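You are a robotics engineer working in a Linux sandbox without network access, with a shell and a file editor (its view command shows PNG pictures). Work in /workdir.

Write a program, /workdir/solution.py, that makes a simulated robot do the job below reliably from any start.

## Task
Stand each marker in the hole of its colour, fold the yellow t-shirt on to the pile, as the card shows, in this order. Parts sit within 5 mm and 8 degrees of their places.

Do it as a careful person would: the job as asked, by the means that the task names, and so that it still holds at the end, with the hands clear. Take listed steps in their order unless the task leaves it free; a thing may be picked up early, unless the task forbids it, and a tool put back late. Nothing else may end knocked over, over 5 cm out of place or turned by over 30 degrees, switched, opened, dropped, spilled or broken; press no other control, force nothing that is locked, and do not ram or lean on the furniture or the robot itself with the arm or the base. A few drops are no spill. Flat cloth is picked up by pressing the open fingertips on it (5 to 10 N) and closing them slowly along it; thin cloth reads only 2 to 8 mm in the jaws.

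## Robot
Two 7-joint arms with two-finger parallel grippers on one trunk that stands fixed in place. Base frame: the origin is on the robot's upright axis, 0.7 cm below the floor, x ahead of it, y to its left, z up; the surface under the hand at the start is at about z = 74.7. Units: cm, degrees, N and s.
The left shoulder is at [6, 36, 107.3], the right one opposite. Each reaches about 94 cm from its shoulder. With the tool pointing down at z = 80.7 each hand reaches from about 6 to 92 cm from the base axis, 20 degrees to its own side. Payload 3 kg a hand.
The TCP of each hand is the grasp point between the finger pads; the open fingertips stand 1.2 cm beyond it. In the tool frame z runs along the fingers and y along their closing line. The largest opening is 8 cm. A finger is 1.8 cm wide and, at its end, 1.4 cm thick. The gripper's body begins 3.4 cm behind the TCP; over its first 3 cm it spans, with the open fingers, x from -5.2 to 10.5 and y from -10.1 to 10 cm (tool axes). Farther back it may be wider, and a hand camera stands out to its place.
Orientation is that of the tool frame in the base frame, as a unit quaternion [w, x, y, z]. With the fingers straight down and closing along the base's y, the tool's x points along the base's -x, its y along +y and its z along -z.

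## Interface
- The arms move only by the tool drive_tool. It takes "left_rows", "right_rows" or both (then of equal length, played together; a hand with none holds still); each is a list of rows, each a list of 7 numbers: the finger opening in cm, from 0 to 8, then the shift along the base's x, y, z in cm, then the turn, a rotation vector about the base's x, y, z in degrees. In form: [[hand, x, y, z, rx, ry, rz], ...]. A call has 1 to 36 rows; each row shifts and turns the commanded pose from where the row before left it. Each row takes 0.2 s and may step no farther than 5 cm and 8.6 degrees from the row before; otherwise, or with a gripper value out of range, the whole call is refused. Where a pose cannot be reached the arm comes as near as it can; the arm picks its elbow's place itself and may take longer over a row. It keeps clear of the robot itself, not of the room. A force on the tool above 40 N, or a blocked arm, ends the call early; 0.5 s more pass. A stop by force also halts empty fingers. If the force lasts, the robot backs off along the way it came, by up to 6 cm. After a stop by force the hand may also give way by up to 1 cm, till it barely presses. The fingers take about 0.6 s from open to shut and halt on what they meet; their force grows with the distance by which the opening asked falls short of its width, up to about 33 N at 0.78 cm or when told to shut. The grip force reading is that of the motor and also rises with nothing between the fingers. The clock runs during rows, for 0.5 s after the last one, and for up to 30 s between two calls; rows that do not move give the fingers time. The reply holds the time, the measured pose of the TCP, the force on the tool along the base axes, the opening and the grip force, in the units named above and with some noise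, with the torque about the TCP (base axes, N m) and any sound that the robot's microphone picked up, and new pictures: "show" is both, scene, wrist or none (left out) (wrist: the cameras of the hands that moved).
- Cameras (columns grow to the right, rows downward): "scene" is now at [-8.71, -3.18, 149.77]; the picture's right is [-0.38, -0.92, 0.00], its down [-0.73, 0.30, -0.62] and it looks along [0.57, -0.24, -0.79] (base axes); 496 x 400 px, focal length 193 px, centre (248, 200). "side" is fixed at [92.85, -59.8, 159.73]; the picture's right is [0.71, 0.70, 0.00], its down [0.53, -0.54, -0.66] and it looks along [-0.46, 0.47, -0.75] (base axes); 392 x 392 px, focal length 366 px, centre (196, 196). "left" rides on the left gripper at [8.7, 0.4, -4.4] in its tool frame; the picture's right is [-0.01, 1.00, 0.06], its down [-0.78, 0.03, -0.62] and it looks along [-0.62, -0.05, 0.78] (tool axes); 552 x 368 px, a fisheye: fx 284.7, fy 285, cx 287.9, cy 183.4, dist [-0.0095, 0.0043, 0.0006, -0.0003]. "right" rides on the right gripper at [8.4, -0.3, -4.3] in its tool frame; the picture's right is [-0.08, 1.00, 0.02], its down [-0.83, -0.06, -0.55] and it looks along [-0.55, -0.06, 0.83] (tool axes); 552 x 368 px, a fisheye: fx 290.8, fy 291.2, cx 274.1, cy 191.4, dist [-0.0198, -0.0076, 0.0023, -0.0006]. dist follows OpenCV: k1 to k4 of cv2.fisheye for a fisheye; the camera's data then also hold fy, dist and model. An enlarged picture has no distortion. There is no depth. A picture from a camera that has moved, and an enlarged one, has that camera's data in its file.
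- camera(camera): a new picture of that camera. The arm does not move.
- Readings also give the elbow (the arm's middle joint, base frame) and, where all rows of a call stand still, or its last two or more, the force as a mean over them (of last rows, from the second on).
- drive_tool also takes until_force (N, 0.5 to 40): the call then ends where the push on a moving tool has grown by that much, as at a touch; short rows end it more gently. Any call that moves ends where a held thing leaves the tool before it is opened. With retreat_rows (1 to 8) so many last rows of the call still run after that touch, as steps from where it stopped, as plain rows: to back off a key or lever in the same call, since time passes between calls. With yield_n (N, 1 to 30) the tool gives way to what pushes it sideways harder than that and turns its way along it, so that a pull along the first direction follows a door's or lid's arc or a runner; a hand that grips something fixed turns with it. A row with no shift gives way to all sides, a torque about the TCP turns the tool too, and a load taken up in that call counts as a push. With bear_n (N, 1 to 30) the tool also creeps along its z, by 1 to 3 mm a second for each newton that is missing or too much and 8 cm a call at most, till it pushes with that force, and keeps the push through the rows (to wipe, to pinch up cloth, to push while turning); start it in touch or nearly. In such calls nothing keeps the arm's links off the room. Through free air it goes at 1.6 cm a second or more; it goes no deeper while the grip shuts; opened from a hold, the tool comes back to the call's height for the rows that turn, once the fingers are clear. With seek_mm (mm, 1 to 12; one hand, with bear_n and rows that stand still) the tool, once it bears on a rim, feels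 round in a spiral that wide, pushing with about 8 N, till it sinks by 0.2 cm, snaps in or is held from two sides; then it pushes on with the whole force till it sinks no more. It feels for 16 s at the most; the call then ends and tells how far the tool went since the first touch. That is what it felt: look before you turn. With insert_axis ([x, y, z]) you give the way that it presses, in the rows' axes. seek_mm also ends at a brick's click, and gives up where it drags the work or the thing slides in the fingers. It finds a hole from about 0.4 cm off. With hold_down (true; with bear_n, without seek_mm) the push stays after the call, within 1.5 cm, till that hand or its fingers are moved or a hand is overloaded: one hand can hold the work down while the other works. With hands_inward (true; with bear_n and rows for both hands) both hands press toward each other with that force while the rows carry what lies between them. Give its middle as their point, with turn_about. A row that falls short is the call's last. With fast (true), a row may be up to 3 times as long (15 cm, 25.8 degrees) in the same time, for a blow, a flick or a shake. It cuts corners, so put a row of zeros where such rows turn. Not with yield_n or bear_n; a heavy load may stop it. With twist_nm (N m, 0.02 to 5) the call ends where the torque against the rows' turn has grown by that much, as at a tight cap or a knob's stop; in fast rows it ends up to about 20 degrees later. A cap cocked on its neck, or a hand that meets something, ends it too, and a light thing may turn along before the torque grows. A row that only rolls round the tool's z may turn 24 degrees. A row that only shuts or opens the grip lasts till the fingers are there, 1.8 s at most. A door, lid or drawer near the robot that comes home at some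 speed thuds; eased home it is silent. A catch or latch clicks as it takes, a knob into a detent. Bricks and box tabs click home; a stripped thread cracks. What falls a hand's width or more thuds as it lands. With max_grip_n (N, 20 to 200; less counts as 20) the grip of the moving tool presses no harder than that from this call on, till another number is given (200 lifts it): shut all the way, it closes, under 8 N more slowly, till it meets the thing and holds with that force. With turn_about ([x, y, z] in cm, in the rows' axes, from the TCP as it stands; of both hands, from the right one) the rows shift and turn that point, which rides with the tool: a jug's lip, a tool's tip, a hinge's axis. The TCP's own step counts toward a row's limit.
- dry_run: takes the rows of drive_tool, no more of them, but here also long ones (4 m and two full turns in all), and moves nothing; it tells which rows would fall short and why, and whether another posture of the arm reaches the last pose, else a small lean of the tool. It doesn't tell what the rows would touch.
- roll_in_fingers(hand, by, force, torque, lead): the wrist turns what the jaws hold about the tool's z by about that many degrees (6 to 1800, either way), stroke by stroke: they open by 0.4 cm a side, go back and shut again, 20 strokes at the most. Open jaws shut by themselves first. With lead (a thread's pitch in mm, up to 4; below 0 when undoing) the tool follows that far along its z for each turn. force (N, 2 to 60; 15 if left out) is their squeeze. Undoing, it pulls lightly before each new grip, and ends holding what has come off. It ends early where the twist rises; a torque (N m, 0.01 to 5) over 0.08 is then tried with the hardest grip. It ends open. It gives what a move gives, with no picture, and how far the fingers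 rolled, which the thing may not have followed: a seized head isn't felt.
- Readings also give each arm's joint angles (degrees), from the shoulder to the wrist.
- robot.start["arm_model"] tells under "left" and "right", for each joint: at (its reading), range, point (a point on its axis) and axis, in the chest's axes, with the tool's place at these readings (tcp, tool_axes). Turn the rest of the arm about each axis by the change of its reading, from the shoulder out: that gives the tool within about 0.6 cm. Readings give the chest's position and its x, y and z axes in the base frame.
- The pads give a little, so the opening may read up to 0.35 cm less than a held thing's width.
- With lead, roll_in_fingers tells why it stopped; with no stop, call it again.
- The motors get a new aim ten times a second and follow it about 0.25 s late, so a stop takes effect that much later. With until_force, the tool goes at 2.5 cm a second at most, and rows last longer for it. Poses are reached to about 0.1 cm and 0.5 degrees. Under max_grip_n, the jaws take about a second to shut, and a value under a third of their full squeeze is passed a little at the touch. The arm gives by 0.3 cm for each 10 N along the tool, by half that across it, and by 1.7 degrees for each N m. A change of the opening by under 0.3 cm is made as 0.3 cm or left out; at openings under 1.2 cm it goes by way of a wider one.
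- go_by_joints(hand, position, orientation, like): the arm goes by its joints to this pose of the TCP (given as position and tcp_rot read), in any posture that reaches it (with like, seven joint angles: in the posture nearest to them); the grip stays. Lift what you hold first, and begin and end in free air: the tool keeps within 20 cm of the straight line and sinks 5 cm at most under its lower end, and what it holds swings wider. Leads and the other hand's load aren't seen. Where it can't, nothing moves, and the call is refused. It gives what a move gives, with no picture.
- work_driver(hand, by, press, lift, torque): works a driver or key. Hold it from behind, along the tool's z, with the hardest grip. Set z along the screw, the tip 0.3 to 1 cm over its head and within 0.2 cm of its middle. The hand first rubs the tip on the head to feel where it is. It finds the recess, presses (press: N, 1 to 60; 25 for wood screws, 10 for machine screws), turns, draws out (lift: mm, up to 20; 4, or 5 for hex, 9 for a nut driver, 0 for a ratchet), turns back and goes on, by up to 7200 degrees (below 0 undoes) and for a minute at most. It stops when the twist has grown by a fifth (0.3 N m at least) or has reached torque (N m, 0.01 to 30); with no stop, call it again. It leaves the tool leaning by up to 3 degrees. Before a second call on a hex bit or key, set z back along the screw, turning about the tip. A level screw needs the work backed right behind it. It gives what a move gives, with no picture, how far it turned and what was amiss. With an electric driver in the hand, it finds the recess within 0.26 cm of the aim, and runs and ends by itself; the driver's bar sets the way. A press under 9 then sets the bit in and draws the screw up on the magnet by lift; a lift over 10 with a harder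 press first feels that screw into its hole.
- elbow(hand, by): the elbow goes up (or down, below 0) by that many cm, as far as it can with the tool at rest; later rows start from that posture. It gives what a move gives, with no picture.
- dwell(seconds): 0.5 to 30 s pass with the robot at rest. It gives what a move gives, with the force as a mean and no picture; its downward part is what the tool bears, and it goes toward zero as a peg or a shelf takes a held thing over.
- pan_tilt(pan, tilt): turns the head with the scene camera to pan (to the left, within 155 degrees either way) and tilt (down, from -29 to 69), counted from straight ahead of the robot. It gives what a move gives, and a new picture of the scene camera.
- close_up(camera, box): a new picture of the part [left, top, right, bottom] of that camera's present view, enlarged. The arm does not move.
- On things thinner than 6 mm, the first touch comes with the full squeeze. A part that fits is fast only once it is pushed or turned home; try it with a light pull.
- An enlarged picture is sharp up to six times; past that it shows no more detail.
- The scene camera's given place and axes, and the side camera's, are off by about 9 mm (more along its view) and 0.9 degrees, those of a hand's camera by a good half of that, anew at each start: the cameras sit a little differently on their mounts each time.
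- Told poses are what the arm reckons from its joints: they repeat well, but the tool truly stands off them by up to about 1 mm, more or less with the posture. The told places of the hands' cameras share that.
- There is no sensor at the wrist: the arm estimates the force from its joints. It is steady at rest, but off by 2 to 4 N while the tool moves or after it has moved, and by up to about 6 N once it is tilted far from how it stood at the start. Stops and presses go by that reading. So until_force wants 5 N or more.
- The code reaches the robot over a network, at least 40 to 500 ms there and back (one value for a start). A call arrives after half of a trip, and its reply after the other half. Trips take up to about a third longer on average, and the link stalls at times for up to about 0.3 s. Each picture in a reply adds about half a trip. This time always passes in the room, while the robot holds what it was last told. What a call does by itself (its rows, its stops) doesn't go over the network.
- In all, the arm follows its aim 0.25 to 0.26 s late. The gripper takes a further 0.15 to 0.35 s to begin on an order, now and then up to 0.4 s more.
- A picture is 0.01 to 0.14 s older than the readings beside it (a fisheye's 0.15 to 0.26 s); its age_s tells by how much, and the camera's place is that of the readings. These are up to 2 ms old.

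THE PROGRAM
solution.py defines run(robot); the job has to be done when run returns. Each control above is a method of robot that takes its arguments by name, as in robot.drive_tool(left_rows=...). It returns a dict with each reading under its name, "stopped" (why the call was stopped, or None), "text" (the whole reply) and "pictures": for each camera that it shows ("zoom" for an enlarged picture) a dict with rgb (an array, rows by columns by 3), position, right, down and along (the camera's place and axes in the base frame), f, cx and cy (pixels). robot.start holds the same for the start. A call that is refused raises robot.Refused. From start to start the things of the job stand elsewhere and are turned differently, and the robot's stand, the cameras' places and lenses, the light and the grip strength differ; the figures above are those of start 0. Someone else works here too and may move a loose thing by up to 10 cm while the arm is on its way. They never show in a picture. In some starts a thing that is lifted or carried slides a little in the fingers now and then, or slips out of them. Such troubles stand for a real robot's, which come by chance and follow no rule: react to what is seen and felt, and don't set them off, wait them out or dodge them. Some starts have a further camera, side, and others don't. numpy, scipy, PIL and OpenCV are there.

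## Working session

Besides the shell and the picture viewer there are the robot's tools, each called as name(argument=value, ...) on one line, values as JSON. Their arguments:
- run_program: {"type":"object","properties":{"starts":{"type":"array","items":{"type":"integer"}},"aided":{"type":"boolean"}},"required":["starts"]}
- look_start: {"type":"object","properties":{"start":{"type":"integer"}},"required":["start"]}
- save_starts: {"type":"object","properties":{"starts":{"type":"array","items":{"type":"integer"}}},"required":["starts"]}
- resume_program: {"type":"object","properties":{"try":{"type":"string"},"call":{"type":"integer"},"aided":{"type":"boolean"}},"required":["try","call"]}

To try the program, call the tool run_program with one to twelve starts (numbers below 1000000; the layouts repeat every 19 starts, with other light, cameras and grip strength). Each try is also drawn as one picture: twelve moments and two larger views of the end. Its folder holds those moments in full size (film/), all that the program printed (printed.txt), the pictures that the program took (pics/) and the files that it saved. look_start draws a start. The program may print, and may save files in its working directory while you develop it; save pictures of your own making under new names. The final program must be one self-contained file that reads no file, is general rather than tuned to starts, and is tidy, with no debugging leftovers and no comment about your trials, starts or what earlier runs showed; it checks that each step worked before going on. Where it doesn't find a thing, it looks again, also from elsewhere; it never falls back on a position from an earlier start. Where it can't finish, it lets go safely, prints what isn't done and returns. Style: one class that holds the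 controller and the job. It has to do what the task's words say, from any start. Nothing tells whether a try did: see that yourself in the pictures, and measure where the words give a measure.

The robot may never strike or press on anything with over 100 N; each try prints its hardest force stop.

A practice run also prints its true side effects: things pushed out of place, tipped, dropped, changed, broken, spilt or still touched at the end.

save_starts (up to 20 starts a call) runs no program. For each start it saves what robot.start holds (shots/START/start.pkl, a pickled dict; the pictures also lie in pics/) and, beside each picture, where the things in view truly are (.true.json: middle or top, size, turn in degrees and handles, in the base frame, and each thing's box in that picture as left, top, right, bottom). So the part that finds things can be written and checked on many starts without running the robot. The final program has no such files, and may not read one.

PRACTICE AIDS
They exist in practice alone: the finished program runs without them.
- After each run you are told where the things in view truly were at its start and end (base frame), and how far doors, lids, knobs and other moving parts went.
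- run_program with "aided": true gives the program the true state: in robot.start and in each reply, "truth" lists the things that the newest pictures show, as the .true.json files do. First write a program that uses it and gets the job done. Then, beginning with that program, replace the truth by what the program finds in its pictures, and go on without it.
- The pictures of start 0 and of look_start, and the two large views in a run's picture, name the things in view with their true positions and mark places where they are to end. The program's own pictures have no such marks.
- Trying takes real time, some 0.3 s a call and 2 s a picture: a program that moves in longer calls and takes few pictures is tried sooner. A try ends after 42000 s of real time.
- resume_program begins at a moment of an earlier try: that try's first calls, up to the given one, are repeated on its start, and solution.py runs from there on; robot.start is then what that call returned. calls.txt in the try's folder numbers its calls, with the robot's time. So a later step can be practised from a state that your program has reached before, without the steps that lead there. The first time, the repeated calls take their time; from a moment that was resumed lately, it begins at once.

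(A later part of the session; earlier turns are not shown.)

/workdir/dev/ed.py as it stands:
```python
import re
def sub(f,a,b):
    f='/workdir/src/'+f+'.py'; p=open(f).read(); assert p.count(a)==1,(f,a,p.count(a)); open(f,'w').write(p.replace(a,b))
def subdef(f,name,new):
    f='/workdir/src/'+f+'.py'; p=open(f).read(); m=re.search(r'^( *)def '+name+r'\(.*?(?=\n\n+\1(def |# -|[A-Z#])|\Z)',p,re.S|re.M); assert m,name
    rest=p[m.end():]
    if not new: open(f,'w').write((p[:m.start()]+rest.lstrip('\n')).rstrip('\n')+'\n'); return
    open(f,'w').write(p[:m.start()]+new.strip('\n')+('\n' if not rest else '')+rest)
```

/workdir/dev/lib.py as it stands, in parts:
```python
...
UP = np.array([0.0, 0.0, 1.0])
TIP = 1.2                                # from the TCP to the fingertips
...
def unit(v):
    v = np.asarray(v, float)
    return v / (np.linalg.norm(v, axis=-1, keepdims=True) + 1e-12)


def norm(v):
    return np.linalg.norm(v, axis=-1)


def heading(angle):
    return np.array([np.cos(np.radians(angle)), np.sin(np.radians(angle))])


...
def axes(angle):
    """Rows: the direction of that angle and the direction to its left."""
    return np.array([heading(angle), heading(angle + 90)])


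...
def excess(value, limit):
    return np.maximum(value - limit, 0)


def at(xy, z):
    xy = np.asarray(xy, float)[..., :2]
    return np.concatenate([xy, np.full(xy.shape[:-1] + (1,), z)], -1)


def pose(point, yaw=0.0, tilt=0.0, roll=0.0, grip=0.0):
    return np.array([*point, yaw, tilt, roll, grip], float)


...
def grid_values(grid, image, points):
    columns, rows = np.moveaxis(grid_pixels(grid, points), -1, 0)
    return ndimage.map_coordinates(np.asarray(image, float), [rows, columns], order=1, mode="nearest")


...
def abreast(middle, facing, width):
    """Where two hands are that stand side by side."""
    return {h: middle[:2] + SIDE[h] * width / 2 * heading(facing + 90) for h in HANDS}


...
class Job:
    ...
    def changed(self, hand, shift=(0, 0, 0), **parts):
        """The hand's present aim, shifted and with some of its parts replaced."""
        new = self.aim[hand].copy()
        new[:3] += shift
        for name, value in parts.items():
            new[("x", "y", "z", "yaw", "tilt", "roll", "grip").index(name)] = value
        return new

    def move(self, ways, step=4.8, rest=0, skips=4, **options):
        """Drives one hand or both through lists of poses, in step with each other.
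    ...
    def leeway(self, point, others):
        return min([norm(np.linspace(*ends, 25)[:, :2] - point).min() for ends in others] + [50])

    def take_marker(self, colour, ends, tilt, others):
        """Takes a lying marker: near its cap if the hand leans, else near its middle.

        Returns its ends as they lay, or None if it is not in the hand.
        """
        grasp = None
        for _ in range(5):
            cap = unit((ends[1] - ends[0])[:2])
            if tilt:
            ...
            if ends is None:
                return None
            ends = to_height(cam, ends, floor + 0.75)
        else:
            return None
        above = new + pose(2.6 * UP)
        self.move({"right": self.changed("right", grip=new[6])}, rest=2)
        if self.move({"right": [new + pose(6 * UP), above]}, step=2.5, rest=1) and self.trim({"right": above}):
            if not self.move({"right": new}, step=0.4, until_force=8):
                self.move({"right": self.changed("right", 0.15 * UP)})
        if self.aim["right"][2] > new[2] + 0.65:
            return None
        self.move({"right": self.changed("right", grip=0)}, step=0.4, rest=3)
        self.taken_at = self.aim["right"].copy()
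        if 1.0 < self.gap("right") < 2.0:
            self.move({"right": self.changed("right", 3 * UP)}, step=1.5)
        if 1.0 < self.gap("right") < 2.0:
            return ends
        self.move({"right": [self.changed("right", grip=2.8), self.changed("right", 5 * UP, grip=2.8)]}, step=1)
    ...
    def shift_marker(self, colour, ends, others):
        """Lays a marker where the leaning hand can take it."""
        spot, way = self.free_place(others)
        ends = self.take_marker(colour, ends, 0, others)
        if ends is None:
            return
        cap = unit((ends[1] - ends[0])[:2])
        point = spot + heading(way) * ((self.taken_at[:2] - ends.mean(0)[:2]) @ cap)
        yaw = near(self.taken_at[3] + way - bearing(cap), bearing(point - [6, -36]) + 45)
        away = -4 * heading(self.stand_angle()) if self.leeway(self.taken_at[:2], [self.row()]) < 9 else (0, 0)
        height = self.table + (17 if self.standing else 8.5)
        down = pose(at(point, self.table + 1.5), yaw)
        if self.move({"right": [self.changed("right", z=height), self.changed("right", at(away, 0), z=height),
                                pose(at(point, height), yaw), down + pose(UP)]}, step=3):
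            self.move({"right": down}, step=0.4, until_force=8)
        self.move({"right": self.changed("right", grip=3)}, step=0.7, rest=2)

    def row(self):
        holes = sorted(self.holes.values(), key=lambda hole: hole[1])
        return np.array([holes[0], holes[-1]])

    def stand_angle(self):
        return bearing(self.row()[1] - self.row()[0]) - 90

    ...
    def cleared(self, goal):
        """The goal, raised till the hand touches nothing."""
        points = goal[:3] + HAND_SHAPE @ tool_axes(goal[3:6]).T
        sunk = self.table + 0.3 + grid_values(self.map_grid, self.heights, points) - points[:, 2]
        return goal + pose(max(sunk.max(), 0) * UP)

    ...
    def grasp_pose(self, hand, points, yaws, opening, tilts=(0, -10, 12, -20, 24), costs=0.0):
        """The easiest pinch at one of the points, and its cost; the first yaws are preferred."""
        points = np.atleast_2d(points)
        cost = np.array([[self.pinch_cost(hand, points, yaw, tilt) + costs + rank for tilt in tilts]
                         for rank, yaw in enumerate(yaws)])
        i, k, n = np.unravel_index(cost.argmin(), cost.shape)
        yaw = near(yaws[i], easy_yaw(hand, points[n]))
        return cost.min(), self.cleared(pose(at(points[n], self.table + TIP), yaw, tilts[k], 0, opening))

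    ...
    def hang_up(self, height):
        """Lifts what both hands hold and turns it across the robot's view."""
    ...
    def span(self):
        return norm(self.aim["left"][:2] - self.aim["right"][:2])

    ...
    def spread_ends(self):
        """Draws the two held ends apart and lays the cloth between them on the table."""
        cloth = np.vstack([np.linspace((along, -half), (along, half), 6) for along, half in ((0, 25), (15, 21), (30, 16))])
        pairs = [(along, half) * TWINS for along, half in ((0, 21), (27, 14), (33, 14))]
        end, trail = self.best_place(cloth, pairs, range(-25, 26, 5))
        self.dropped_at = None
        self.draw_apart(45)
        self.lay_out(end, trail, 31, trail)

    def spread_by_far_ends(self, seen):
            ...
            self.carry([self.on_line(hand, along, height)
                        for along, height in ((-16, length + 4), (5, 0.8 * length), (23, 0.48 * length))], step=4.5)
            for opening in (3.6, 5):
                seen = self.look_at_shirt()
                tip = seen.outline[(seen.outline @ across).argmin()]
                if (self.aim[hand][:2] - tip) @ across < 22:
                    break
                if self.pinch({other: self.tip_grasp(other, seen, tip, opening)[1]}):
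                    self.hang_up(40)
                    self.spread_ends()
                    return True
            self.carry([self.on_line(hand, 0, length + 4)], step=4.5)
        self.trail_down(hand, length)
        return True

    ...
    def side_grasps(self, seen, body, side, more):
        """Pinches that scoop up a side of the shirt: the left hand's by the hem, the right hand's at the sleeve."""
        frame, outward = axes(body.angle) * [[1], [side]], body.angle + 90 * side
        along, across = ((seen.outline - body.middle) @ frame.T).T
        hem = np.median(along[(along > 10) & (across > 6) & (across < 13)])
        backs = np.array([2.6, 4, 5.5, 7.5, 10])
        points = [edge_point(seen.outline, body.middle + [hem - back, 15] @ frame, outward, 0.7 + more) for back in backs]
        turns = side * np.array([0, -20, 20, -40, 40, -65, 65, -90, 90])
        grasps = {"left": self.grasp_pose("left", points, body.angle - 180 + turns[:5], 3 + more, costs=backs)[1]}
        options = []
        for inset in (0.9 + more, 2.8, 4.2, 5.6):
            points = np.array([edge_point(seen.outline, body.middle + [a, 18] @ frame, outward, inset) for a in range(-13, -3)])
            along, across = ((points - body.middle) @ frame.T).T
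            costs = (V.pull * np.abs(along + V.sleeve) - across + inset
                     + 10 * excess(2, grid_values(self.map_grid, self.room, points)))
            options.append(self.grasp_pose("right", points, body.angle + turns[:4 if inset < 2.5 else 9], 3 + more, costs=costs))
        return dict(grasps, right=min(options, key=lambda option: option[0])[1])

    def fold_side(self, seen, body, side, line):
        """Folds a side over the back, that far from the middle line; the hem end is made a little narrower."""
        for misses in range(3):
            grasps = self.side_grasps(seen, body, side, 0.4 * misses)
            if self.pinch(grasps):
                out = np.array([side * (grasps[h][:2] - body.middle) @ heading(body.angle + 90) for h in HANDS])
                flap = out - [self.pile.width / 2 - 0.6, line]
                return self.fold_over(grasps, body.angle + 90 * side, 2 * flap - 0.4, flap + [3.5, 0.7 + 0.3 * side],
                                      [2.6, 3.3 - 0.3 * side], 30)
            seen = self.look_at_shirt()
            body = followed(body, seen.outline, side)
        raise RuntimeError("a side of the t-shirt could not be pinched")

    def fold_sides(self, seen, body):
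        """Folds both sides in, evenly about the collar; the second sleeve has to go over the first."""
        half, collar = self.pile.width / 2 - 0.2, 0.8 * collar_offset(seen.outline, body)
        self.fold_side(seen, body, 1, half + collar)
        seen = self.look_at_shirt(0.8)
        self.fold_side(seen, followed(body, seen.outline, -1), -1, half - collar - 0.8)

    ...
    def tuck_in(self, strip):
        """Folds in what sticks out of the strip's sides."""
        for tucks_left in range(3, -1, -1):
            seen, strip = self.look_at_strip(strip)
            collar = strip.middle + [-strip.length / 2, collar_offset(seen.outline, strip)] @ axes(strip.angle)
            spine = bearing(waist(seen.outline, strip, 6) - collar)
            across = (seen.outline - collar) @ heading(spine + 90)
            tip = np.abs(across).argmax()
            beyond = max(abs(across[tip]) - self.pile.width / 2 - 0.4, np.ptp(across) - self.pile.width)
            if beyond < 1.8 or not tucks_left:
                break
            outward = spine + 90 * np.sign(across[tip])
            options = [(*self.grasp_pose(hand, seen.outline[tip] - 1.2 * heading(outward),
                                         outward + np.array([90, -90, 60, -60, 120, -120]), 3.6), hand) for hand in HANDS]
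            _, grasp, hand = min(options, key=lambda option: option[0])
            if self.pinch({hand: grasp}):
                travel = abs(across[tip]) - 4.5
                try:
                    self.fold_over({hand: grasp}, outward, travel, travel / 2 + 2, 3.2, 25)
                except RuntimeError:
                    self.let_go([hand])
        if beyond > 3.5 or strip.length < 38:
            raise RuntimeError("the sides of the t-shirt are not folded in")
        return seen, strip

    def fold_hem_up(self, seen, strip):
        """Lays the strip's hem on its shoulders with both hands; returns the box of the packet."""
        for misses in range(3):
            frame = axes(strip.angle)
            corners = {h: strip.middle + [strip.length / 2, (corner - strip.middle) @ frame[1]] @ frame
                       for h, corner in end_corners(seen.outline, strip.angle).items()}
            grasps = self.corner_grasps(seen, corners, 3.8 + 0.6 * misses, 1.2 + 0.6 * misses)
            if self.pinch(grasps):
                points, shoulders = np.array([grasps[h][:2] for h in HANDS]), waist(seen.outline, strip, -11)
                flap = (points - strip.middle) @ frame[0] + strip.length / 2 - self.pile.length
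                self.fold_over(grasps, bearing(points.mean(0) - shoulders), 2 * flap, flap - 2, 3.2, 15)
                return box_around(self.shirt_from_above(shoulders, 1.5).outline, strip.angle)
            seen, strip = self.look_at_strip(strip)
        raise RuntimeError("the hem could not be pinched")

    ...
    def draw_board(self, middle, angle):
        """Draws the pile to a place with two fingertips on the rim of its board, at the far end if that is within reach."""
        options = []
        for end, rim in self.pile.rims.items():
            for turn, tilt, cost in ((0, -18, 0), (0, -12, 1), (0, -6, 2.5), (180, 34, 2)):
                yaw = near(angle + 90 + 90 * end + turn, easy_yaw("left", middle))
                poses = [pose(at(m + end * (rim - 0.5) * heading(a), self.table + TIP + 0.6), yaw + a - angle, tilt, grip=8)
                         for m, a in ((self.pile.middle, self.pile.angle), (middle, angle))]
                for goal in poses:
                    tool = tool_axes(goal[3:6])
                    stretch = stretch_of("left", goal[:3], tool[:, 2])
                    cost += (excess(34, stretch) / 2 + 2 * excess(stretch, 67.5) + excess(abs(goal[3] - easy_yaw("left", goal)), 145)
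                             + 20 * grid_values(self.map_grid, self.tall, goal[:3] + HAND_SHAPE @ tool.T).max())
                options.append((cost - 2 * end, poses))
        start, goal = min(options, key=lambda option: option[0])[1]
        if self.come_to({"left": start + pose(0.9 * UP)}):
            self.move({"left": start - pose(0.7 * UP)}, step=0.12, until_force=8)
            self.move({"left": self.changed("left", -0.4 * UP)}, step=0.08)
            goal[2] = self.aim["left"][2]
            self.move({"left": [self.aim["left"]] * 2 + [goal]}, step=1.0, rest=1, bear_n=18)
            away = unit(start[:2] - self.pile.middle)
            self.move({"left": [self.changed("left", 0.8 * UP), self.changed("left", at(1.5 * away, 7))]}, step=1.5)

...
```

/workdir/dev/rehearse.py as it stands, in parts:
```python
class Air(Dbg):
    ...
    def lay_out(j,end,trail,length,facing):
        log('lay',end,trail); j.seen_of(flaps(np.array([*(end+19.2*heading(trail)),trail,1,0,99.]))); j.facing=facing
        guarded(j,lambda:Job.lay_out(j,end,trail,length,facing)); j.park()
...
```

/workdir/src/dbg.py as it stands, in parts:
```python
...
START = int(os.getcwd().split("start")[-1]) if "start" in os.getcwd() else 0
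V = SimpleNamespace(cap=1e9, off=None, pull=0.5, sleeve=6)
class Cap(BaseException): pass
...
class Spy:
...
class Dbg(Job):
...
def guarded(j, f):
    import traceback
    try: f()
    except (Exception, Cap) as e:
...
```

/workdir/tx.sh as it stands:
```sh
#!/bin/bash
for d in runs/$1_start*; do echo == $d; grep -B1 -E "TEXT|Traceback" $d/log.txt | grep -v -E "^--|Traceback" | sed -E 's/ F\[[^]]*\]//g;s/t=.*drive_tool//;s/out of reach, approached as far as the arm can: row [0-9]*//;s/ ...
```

View /workdir/tmp/a.png

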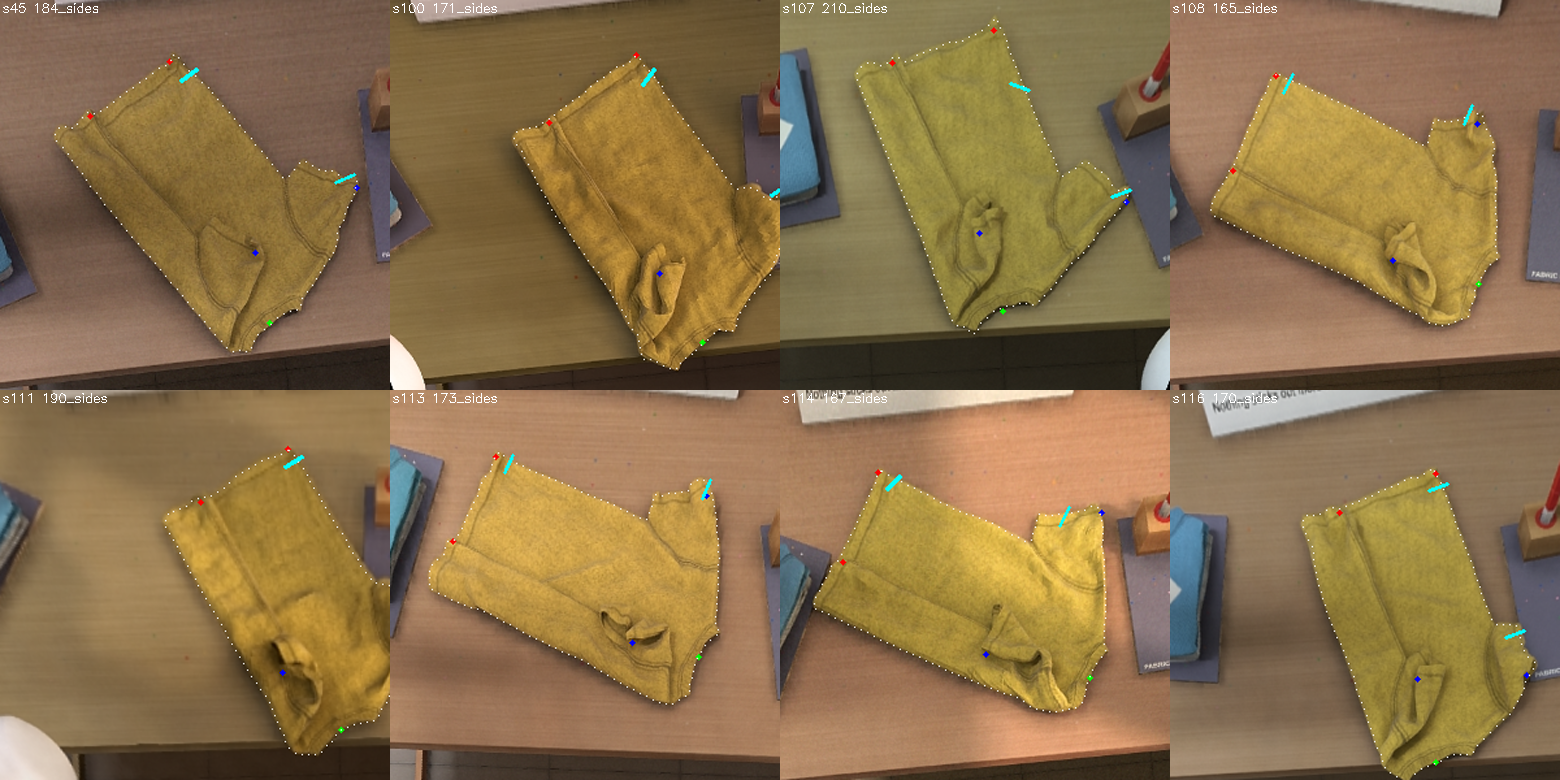

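```bash
cd /workdir; rm -rf src_033; cp -r src src_033; cd dev; python3 - <<'E'
from ed import *
sub('p3','''            if not self.move({"right": new}, step=0.4, until_force=8):
                self.move({"right": self.changed("right", 0.15 * UP)})
''','''            self.straddle(new)
''')
sub('p3','''    def take_marker(self, colour, ends, tilt, others):''','''    def from_stand(self, point):
        """The level direction that leads away from the stand, or zero for a point that is clear of it."""
        offsets = point[:2] - np.linspace(*self.row(), 25)[:, :2]
        return at(unit(offsets[norm(offsets).argmin()]) * (norm(offsets).min() < 9), 0)

    def straddle(self, grasp):
        """Lowers the fingers round a marker; where one lands on the stand, they roll the marker away from it."""
        for _ in range(4):
            if self.move({"right": grasp}, step=0.3, until_force=8):
                return
            away = 0.6 * self.from_stand(grasp) * (self.aim["right"][2] > grasp[2] + 0.25)
            self.move({"right": [self.changed("right", 0.15 * UP), self.changed("right", away + 0.15 * UP)]}, step=0.3)
            if not away.any():
                return
            grasp = grasp + pose(away)

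    def take_marker(self, colour, ends, tilt, others):''')
sub('p3','''        away = -4 * heading(self.stand_angle()) if self.leeway(self.taken_at[:2], [self.row()]) < 9 else (0, 0)
''','''        away = 4 * self.from_stand(self.taken_at)
''')
sub('p3','self.changed("right", at(away, 0), z=height)','self.changed("right", away, z=height)')
sub('p5','''            costs = (V.pull * np.abs(along + V.sleeve) - across + inset
                     + 10 * excess(2, grid_values(self.map_grid, self.room, points)))''',
'''            costs = 2 * np.abs(along + 11) - across + inset + 10 * excess(2, grid_values(self.map_grid, self.room, points))''')
sub('p5','flap = out - [self.pile.width / 2 - 0.6, line]','flap = out - [self.pile.width / 2 + 0.3, line]')
sub('p5','half, collar = self.pile.width / 2 - 0.2,','half, collar = self.pile.width / 2 + 0.6,')
sub('p5','''            across = (seen.outline - collar) @ heading(spine + 90)
            tip = np.abs(across).argmax()
            beyond = max(abs(across[tip]) - self.pile.width / 2 - 0.4, np.ptp(across) - self.pile.width)
''','''            along, across = ((seen.outline - collar) @ axes(spine).T).T
            out = np.abs(across) - self.pile.width / 2 - 0.4
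            for side in (1, -1):
                lower = (side * across > 4) & (along > 24) & (along < along.max() - 3)
                out[lower] -= min(np.percentile(out[lower], 30), 0)
            tip, beyond = out.argmax(), max(out.max(), np.ptp(across) - self.pile.width - 0.4)
''')
sub('p5','+ strip.length / 2 - self.pile.length\n','+ strip.length / 2 - self.pile.length - 0.3\n')
sub('p5','self.changed("left", -0.4 * UP)}, step=0.08)','self.changed("left", -0.2 * UP)}, step=0.08)')
sub('p4','''self.cleared(pose(at(points[n], self.table + TIP), yaw, tilts[k], 0, opening))''',
 '''self.cleared(pose(at(points[n], self.table + TIP), yaw, tilts[k], 0, opening)) + pose(0.3 * UP)''')
E
grep -n "dropped_at" ../src/*.py; grep -h STOP ../runs/033_*/log.txt | grep -v -E "feel_table|feel_into|draw_apart" | sed -E 's/ q\[[^]]*\]//g; s/t=.*drive_tool//' | cut -c1-260
```

```text
../src/p2.py:13:        self.tones = self.dropped_at = self.pile_home = None
../src/p4.py:277:        self.dropped_at = self.aim[hand][:2].copy()
../src/p4.py:343:        self.dropped_at = None
../src/p4.py:351:        if self.dropped_at is None:
../src/p4.py:354:            score = norm(tips - self.dropped_at)
../src/p4.py:359:        least, self.dropped_at = 39 if self.dropped_at is None else 33, None
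#195  draw_board<draw_board<slide_pile l[59.11, 61.56, 75.19] F[-0.9, -0.5, 0.1] gap7.99 STOP stopped in row 10 (left hand): the force on the tool changed by as much as was asked; the commanded pose now lies on the row's line, as far along as t
#205  travel<come_to<pinch l[37.88, 10.92, 79.34] F[0.1, 1.6, -0.1] gap4.33 r[45.08, 0.58, 79.69] F[0.6, 0.0, -1.0] gap4.33 STOP stopped in row 23 (left hand): the arm was blocked (arm near the other arm); the commanded pose is now the measured one
#37  take_marker<shift_marker<stand_markers r[55.41, -24.34, 76.79] F[-0.2, -0.1, 2.5] gap2.62 STOP stopped in row 7 (right hand): the force on the tool changed by as much as was asked; the commanded pose now lies on the row's line, as far along as t
#39  take_marker<shift_marker<stand_markers r[55.65, -24.3, 77.53] F[-1.2, 0.2, -0.1] gap0.54 STOP stopped in row 4 (right hand): the held thing left the tool; the commanded pose is now the measured one
#48  take_marker<shift_marker<stand_markers r[55.69, -24.39, 77.21] F[0.2, 0.0, -0.4] gap2.56 STOP stopped in row 6 (right hand): the force on the tool changed by as much as was asked; the commanded pose now lies on the row's line, as far along as t
#57  take_marker<shift_marker<stand_markers r[55.57, -24.32, 76.78] F[-0.9, -0.5, 1.1] gap2.62 STOP stopped in row 7 (right hand): the force on the tool changed by as much as was asked; the commanded pose now lies on the row's line, as far along as t
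#59  take_marker<shift_marker<stand_markers r[55.64, -24.35, 77.52] F[0.2, 0.1, 0.3] gap0.0 STOP stopped in row 6 (right hand): the held thing left the tool; the commanded pose is now the measured one
#68  take_marker<shift_marker<stand_markers r[55.72, -24.46, 76.78] F[0.0, 0.1, 0.7] gap2.56 STOP stopped in row 7 (right hand): the force on the tool passed its limit at 40 N (the readings are from after the stop); the commanded pose is now the me
#70  take_marker<shift_marker<stand_markers r[56.0, -24.44, 77.54] F[-0.5, -0.2, -1.3] gap0.26 STOP stopped in row 5 (right hand): the force on the tool passed its limit at 40 N (the readings are from after the stop); the commanded pose is now the me
#80  take_marker<shift_marker<stand_markers r[55.95, -24.42, 77.11] F[0.9, -0.6, 0.0] gap2.62 STOP stopped in row 7 (right hand): the force on the tool changed by as much as was asked; the commanded pose now lies on the row's line, as far along as t
#90  take_marker<shift_marker<stand_markers r[55.92, -24.52, 76.75] F[-0.9, -0.6, 2.1] gap2.56 STOP stopped in row 7 (right hand): the force on the tool changed by as much as was asked; the commanded pose now lies on the row's line, as far along as t
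#92  take_marker<shift_marker<stand_markers r[55.96, -24.51, 77.51] F[0.2, 0.1, -0.1] gap0.0 STOP stopped in row 6 (right hand): the held thing left the tool; the commanded pose is now the measured one
#101  take_marker<shift_marker<stand_markers r[56.07, -24.58, 76.76] F[-0.7, -0.8, 0.6] gap2.59 STOP stopped in row 7 (right hand): the force on the tool changed by as much as was asked; the commanded pose now lies on the row's line, as far along as t
#103  take_marker<shift_marker<stand_markers r[56.12, -24.45, 77.52] F[-0.7, -0.6, 1.1] gap0.45 STOP stopped in row 4 (right hand): the held thing left the tool; the commanded pose is now the measured one
#112  take_marker<shift_marker<stand_markers r[56.19, -24.58, 76.78] F[0.0, -1.2, 0.3] gap2.59 STOP stopped in row 7 (right hand): the force on the tool changed by as much as was asked; the commanded pose now lies on the row's line, as far along as t
#114  take_marker<shift_marker<stand_markers r[56.38, -24.52, 77.54] F[-0.3, 0.5, 1.5] gap0.0 STOP stopped in row 6 (right hand): the held thing left the tool; the commanded pose is now the measured one
#124  take_marker<shift_marker<stand_markers r[56.41, -24.62, 76.76] F[-1.3, 0.5, 1.6] gap2.53 STOP stopped in row 7 (right hand): the force on the tool changed by as much as was asked; the commanded pose now lies on the row's line, as far along as t
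#126  take_marker<shift_marker<stand_markers r[56.42, -24.5, 77.5] F[1.5, -1.5, -0.9] gap0.0 STOP stopped in row 6 (right hand): the held thing left the tool; the commanded pose is now the measured one
#135  take_marker<shift_marker<stand_markers r[56.52, -24.69, 76.78] F[-1.6, -1.1, 1.1] gap2.59 STOP stopped in row 7 (right hand): the force on the tool changed by as much as was asked; the commanded pose now lies on the row's line, as far along as t
#137  take_marker<shift_marker<stand_markers r[56.65, -24.76, 77.51] F[-0.5, -0.7, 3.4] gap0.0 STOP stopped in row 5 (right hand): the held thing left the tool; the commanded pose is now the measured one
#146  take_marker<shift_marker<stand_markers r[56.65, -24.71, 76.72] F[1.5, -0.6, 0.6] gap2.62 STOP stopped in row 7 (right hand): the force on the tool changed by as much as was asked; the commanded pose now lies on the row's line, as far along as t
#148  take_marker<shift_marker<stand_markers r[56.64, -24.61, 77.52] F[0.7, -0.4, -0.1] gap0.0 STOP stopped in row 6 (right hand): the held thing left the tool; the commanded pose is now the measured one
#157  take_marker<shift_marker<stand_markers r[56.79, -24.72, 76.74] F[2.4, -0.3, 0.6] gap2.56 STOP stopped in row 7 (right hand): the force on the tool changed by as much as was asked; the commanded pose now lies on the row's line, as far along as t
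#159  take_marker<shift_marker<stand_markers r[56.82, -24.71, 77.51] F[0.2, -1.1, 2.3] gap0.51 STOP stopped in row 4 (right hand): the held thing left the tool; the commanded pose is now the measured one
#168  take_marker<shift_marker<stand_markers r[57.01, -24.87, 77.12] F[0.7, -0.2, -0.5] gap2.59 STOP stopped in row 7 (right hand): the force on the tool changed by as much as was asked; the commanded pose now lies on the row's line, as far along as t
#177  take_marker<shift_marker<stand_markers r[56.91, -24.83, 76.79] F[-0.6, 1.0, 0.9] gap2.56 STOP stopped in row 7 (right hand): the force on the tool changed by as much as was asked; the commanded pose now lies on the row's line, as far along as t
#179  take_marker<shift_marker<stand_markers r[57.08, -24.85, 77.5] F[-0.6, -0.1, 3.3] gap0.06 STOP stopped in row 5 (right hand): the force on the tool passed its limit at 41 N (the readings are from after the stop); the commanded pose is now the me
#190  draw_board<draw_board<slide_pile l[63.54, 44.6, 75.38] F[0.0, 0.0, -1.5] gap7.81 STOP stopped in row 10 (left hand): the force on the tool changed by as much as was asked; the commanded pose now lies on the row's line, as far along as t
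#214  draw_board<draw_board<slide_pile l[59.17, 38.93, 75.36] F[0.2, 0.1, -0.6] gap8.01 STOP stopped in row 10 (left hand): the force on the tool changed by as much as was asked; the commanded pose now lies on the row's line, as far along as t
#217  draw_board<draw_board<slide_pile l[69.26, 53.82, 76.37] F[2.4, -3.3, 0.3] gap7.75 STOP stopped in row 11 (left hand): the force on the tool changed by as much as was asked; the commanded pose now lies on the row's line, as far along as t
#219  draw_board<draw_board<slide_pile l[71.65, 35.97, 75.87] F[-0.4, -1.7, 1.9] gap8.01 STOP stopped in row 12 (left hand): the force on the tool changed by as much as was asked; the commanded pose now lies on the row's line, as far along as t
#162  gather<pinch<pinch l[40.03, 16.61, 76.18] F[0.3, 0.0, 2.3] gap2.97 r[25.77, -2.59, 76.04] F[0.3, -0.6, 5.8] gap3.01 STOP stopped in row 1 (right hand): the force on the tool passed its limit at 48 N (the readings are from after the stop); the commanded p
#35  take_marker<shift_marker<stand_markers r[52.25, -29.04, 76.08] F[-0.9, -0.9, -1.0] gap2.58 STOP stopped in row 7 (right hand): the force on the tool changed by as much as was asked; the commanded pose now lies on the row's line, as far along as t
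#40  shift_marker<stand_markers<attempt r[42.25, -46.01, 75.77] F[-1.7, -0.1, 0.4] gap1.24 STOP stopped in row 3 (right hand): the force on the tool changed by as much as was asked; the commanded pose now lies on the row's line, as far along as t
#148  travel<come_to<pinch l[31.65, 15.28, 76.15] F[-2.4, -0.1, 0.6] gap3.29 r[59.9, -4.87, 76.01] F[-1.4, 0.9, 2.0] gap3.4 STOP stopped in row 30 (left hand): the force on the tool passed its limit at 53 N (the readings are from after the stop); the commanded
#209  draw_board<draw_board<slide_pile l[54.09, 48.47, 76.58] F[-1.2, 1.6, 1.6] gap7.99 STOP stopped in row 10 (left hand): the force on the tool changed by as much as was asked; the commanded pose now lies on the row's line, as far along as t
#210  draw_board<draw_board<slide_pile l[54.07, 48.42, 76.59] F[-2.5, 2.6, -0.8] gap7.99 STOP stopped in row 5 (left hand): the force on the tool passed its limit at 40 N (the readings are from after the stop); the commanded pose is now the mea
```

```bash
cd /workdir/dev; python3 - <<'E'
from ed import *
sub('p3','away = 0.6 * self.from_stand(grasp)','away = 0.9 * self.from_stand(grasp)')
sub('p4','self.dropped_at = self.aim[hand][:2].copy()','self.dropped_at = [self.aim[hand][:2].copy()]')
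sub('p4','score = norm(tips - self.dropped_at)','score = norm(tips[:, None] - self.dropped_at).min(1)')
sub('p4','''        """Draws the two held ends apart and lays the cloth between them on the table."""''','''        """Draws the two held ends apart and lays the cloth between them on the table; returns where they lie."""''')
sub('p4','''        self.lay_out(end, trail, 31, trail)
''','''        ends = abreast(end, trail, self.span())
        self.lay_out(end, trail, 31, trail)
        return list(ends.values())
''')
sub('p4','''        self.hang_up(40)
        self.spread_ends()
        return True

    def paired''','''        self.hang_up(40)
        self.dropped_at = self.spread_ends()
        return True

    def paired''')
E
cd ..; sed -i 's/, pull=0.5, sleeve=6//' src/dbg.py; cat > dev/full.py <<'E'
def run(robot):
    V.cap = 5200
    j = Dbg(Spy(robot)); guarded(j, j.run)
E
cat dev/rehearse.py; ./mk.sh < dev/rehearse.py; cd dev; time python3 fake.py 1 6 16 2>&1 | tail -20
```

```text
class Air(Dbg):
    def seen_of(j,polys):
        g=level_plane(polys[0].mean(0),j.table,(38,38),.2); m=np.zeros(g.shape[:2],np.uint8)
        for p in polys: cv2.fillPoly(m,[grid_pixels(g,p).round().astype(np.int32)],1)
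        m=m>0; j.s=SimpleNamespace(grid=g,mask=m,outline=outline_of(g,m),middle=g[m].mean(0)[:2],area=m.sum()*.04,face_up=False,picture=m); return j.s
    def look_at_shirt(j,*a): return j.s
    shirt_from_above=look_at_shirt
    def shirt_in(j,cam,g,t):
        m=norm(g[...,:2]-j.pile.middle)<9; return SimpleNamespace(mask=m)
    def tones_in(j,*a): return 0
    def from_above(j,c,*a): return dict(position=at(c,120),right=np.array([0,-1.,0]),down=np.array([-1.,0,0]),along=-UP,f=200,cx=200,cy=200,rgb=np.random.default_rng(0).integers(0,255,(400,400,3)))
    def slide_pile(j,m,a):
        old=j.pile.middle; j.draw_board(m,a); j.pile.middle=m; j.draw_board(old,a); j.pile_spot=m; j.map_room()
    def come_to(j,g):
        if sys._getframe(1).f_code.co_name=='draw_board': print('  draw',g['left'][[0,1,3,4]].round(),'pile',j.pile.middle.round(),round(j.pile.angle),'stretch %.0f'%stretch_of('left',g['left'][:3],tool_axes(g['left'][3:6])[:,2]),'twist %.0f'%(g['left'][3]-easy_yaw('left',g['left'])))
        return Job.come_to(j,g)
    def holds(j,h): return True
    def look_at_hanging(j,h):
        j.k=getattr(j,'k',0)+1; return SimpleNamespace(face_up=j.k==1,by_hem=j.k<3,length=44)
    def pinch(j,g):
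        r=Job.pinch(j,g)
        if not r: print('  no pinch',sys._getframe(1).f_code.co_name,{h:round(float(j.pinch_cost(h,p,*p[3:5])),1) for h,p in g.items()})
        return r
    def lay_out(j,end,trail,length,facing):
        log('lay',end,trail); j.seen_of(flaps(np.array([*(end+19.2*heading(trail)),trail,1,0,99.]))); j.facing=facing
        guarded(j,lambda:Job.lay_out(j,end,trail,length,facing)); j.park()
def run(robot):
    j=Air(Spy(robot)); j.survey(); j.map_room(); j.park()
    R=np.array([[1,1],[1,-1],[-1,-1],[-1,1.]])
    s=j.seen_of([j.middle+R*15]); guarded(j,lambda:j.spread_by_hem(s,end_corners(s.outline,0))); j.park()
    b=box_around(j.s.outline,j.facing,(.52,.92)); print(j.facing)
    guarded(j,lambda:j.fold_sides(j.s,b)); j.park()
    guarded(j,lambda:j.tuck_in(b)); j.park()
    j.seen_of([b.middle+R*[21,8.5]@axes(b.angle)]); guarded(j,lambda:j.fold_hem_up(*j.tuck_in(b))); j.park()
    s=j.seen_of([b.middle+(R*[11,9]-[12,0])@axes(b.angle)])
    guarded(j,lambda:j.lay_on_pile(box_around(s.outline,b.angle))); j.park()
    j.seen_of([j.pile.middle+(R*[11,9]+2)@axes(j.pile.angle+5)]); guarded(j,lambda:j.square_up(0)); guarded(j,j.clear_pile)
    guarded(j,lambda:j.spread_by_far_ends(s)); guarded(j,lambda:j.trail_down('left',35))
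    s=j.seen_of(flaps(np.array([*j.middle,30,1,40,5.]))[:1]); guarded(j,lambda:j.spread_by_sleeves(s,likely_cuffs(s.outline,np.array([*j.middle,30,1,40,5.]))))
20
EXC RuntimeError('the sides of the t-shirt are not folded in')
ok 1
25
EXC RuntimeError('the sides of the t-shirt are not folded in')
  draw [  77.   54. -162.   -6.] pile [66. 50.] 18 stretch 68 twist -131
  draw [  66.   32. -162.   -6.] pile [54. 28.] 18 stretch 54 twist -113
  no pinch spread_by_far_ends {'left': 48.2}
  no pinch spread_by_far_ends {'left': 63.8}
ok 6
30
EXC RuntimeError('the sides of the t-shirt are not folded in')
  draw [ 69.  54. -25.  34.] pile [58. 59.] -25 stretch 68 twist 4
  draw [ 61.  42. -25.  34.] pile [49. 48.] -25 stretch 58 twist 13
  no pinch spread_by_far_ends {'left': 66.0}
  no pinch spread_by_far_ends {'left': 66.0}
ok 16
real	0m11.858s
user	0m11.861s
sys	0m0.136s
```

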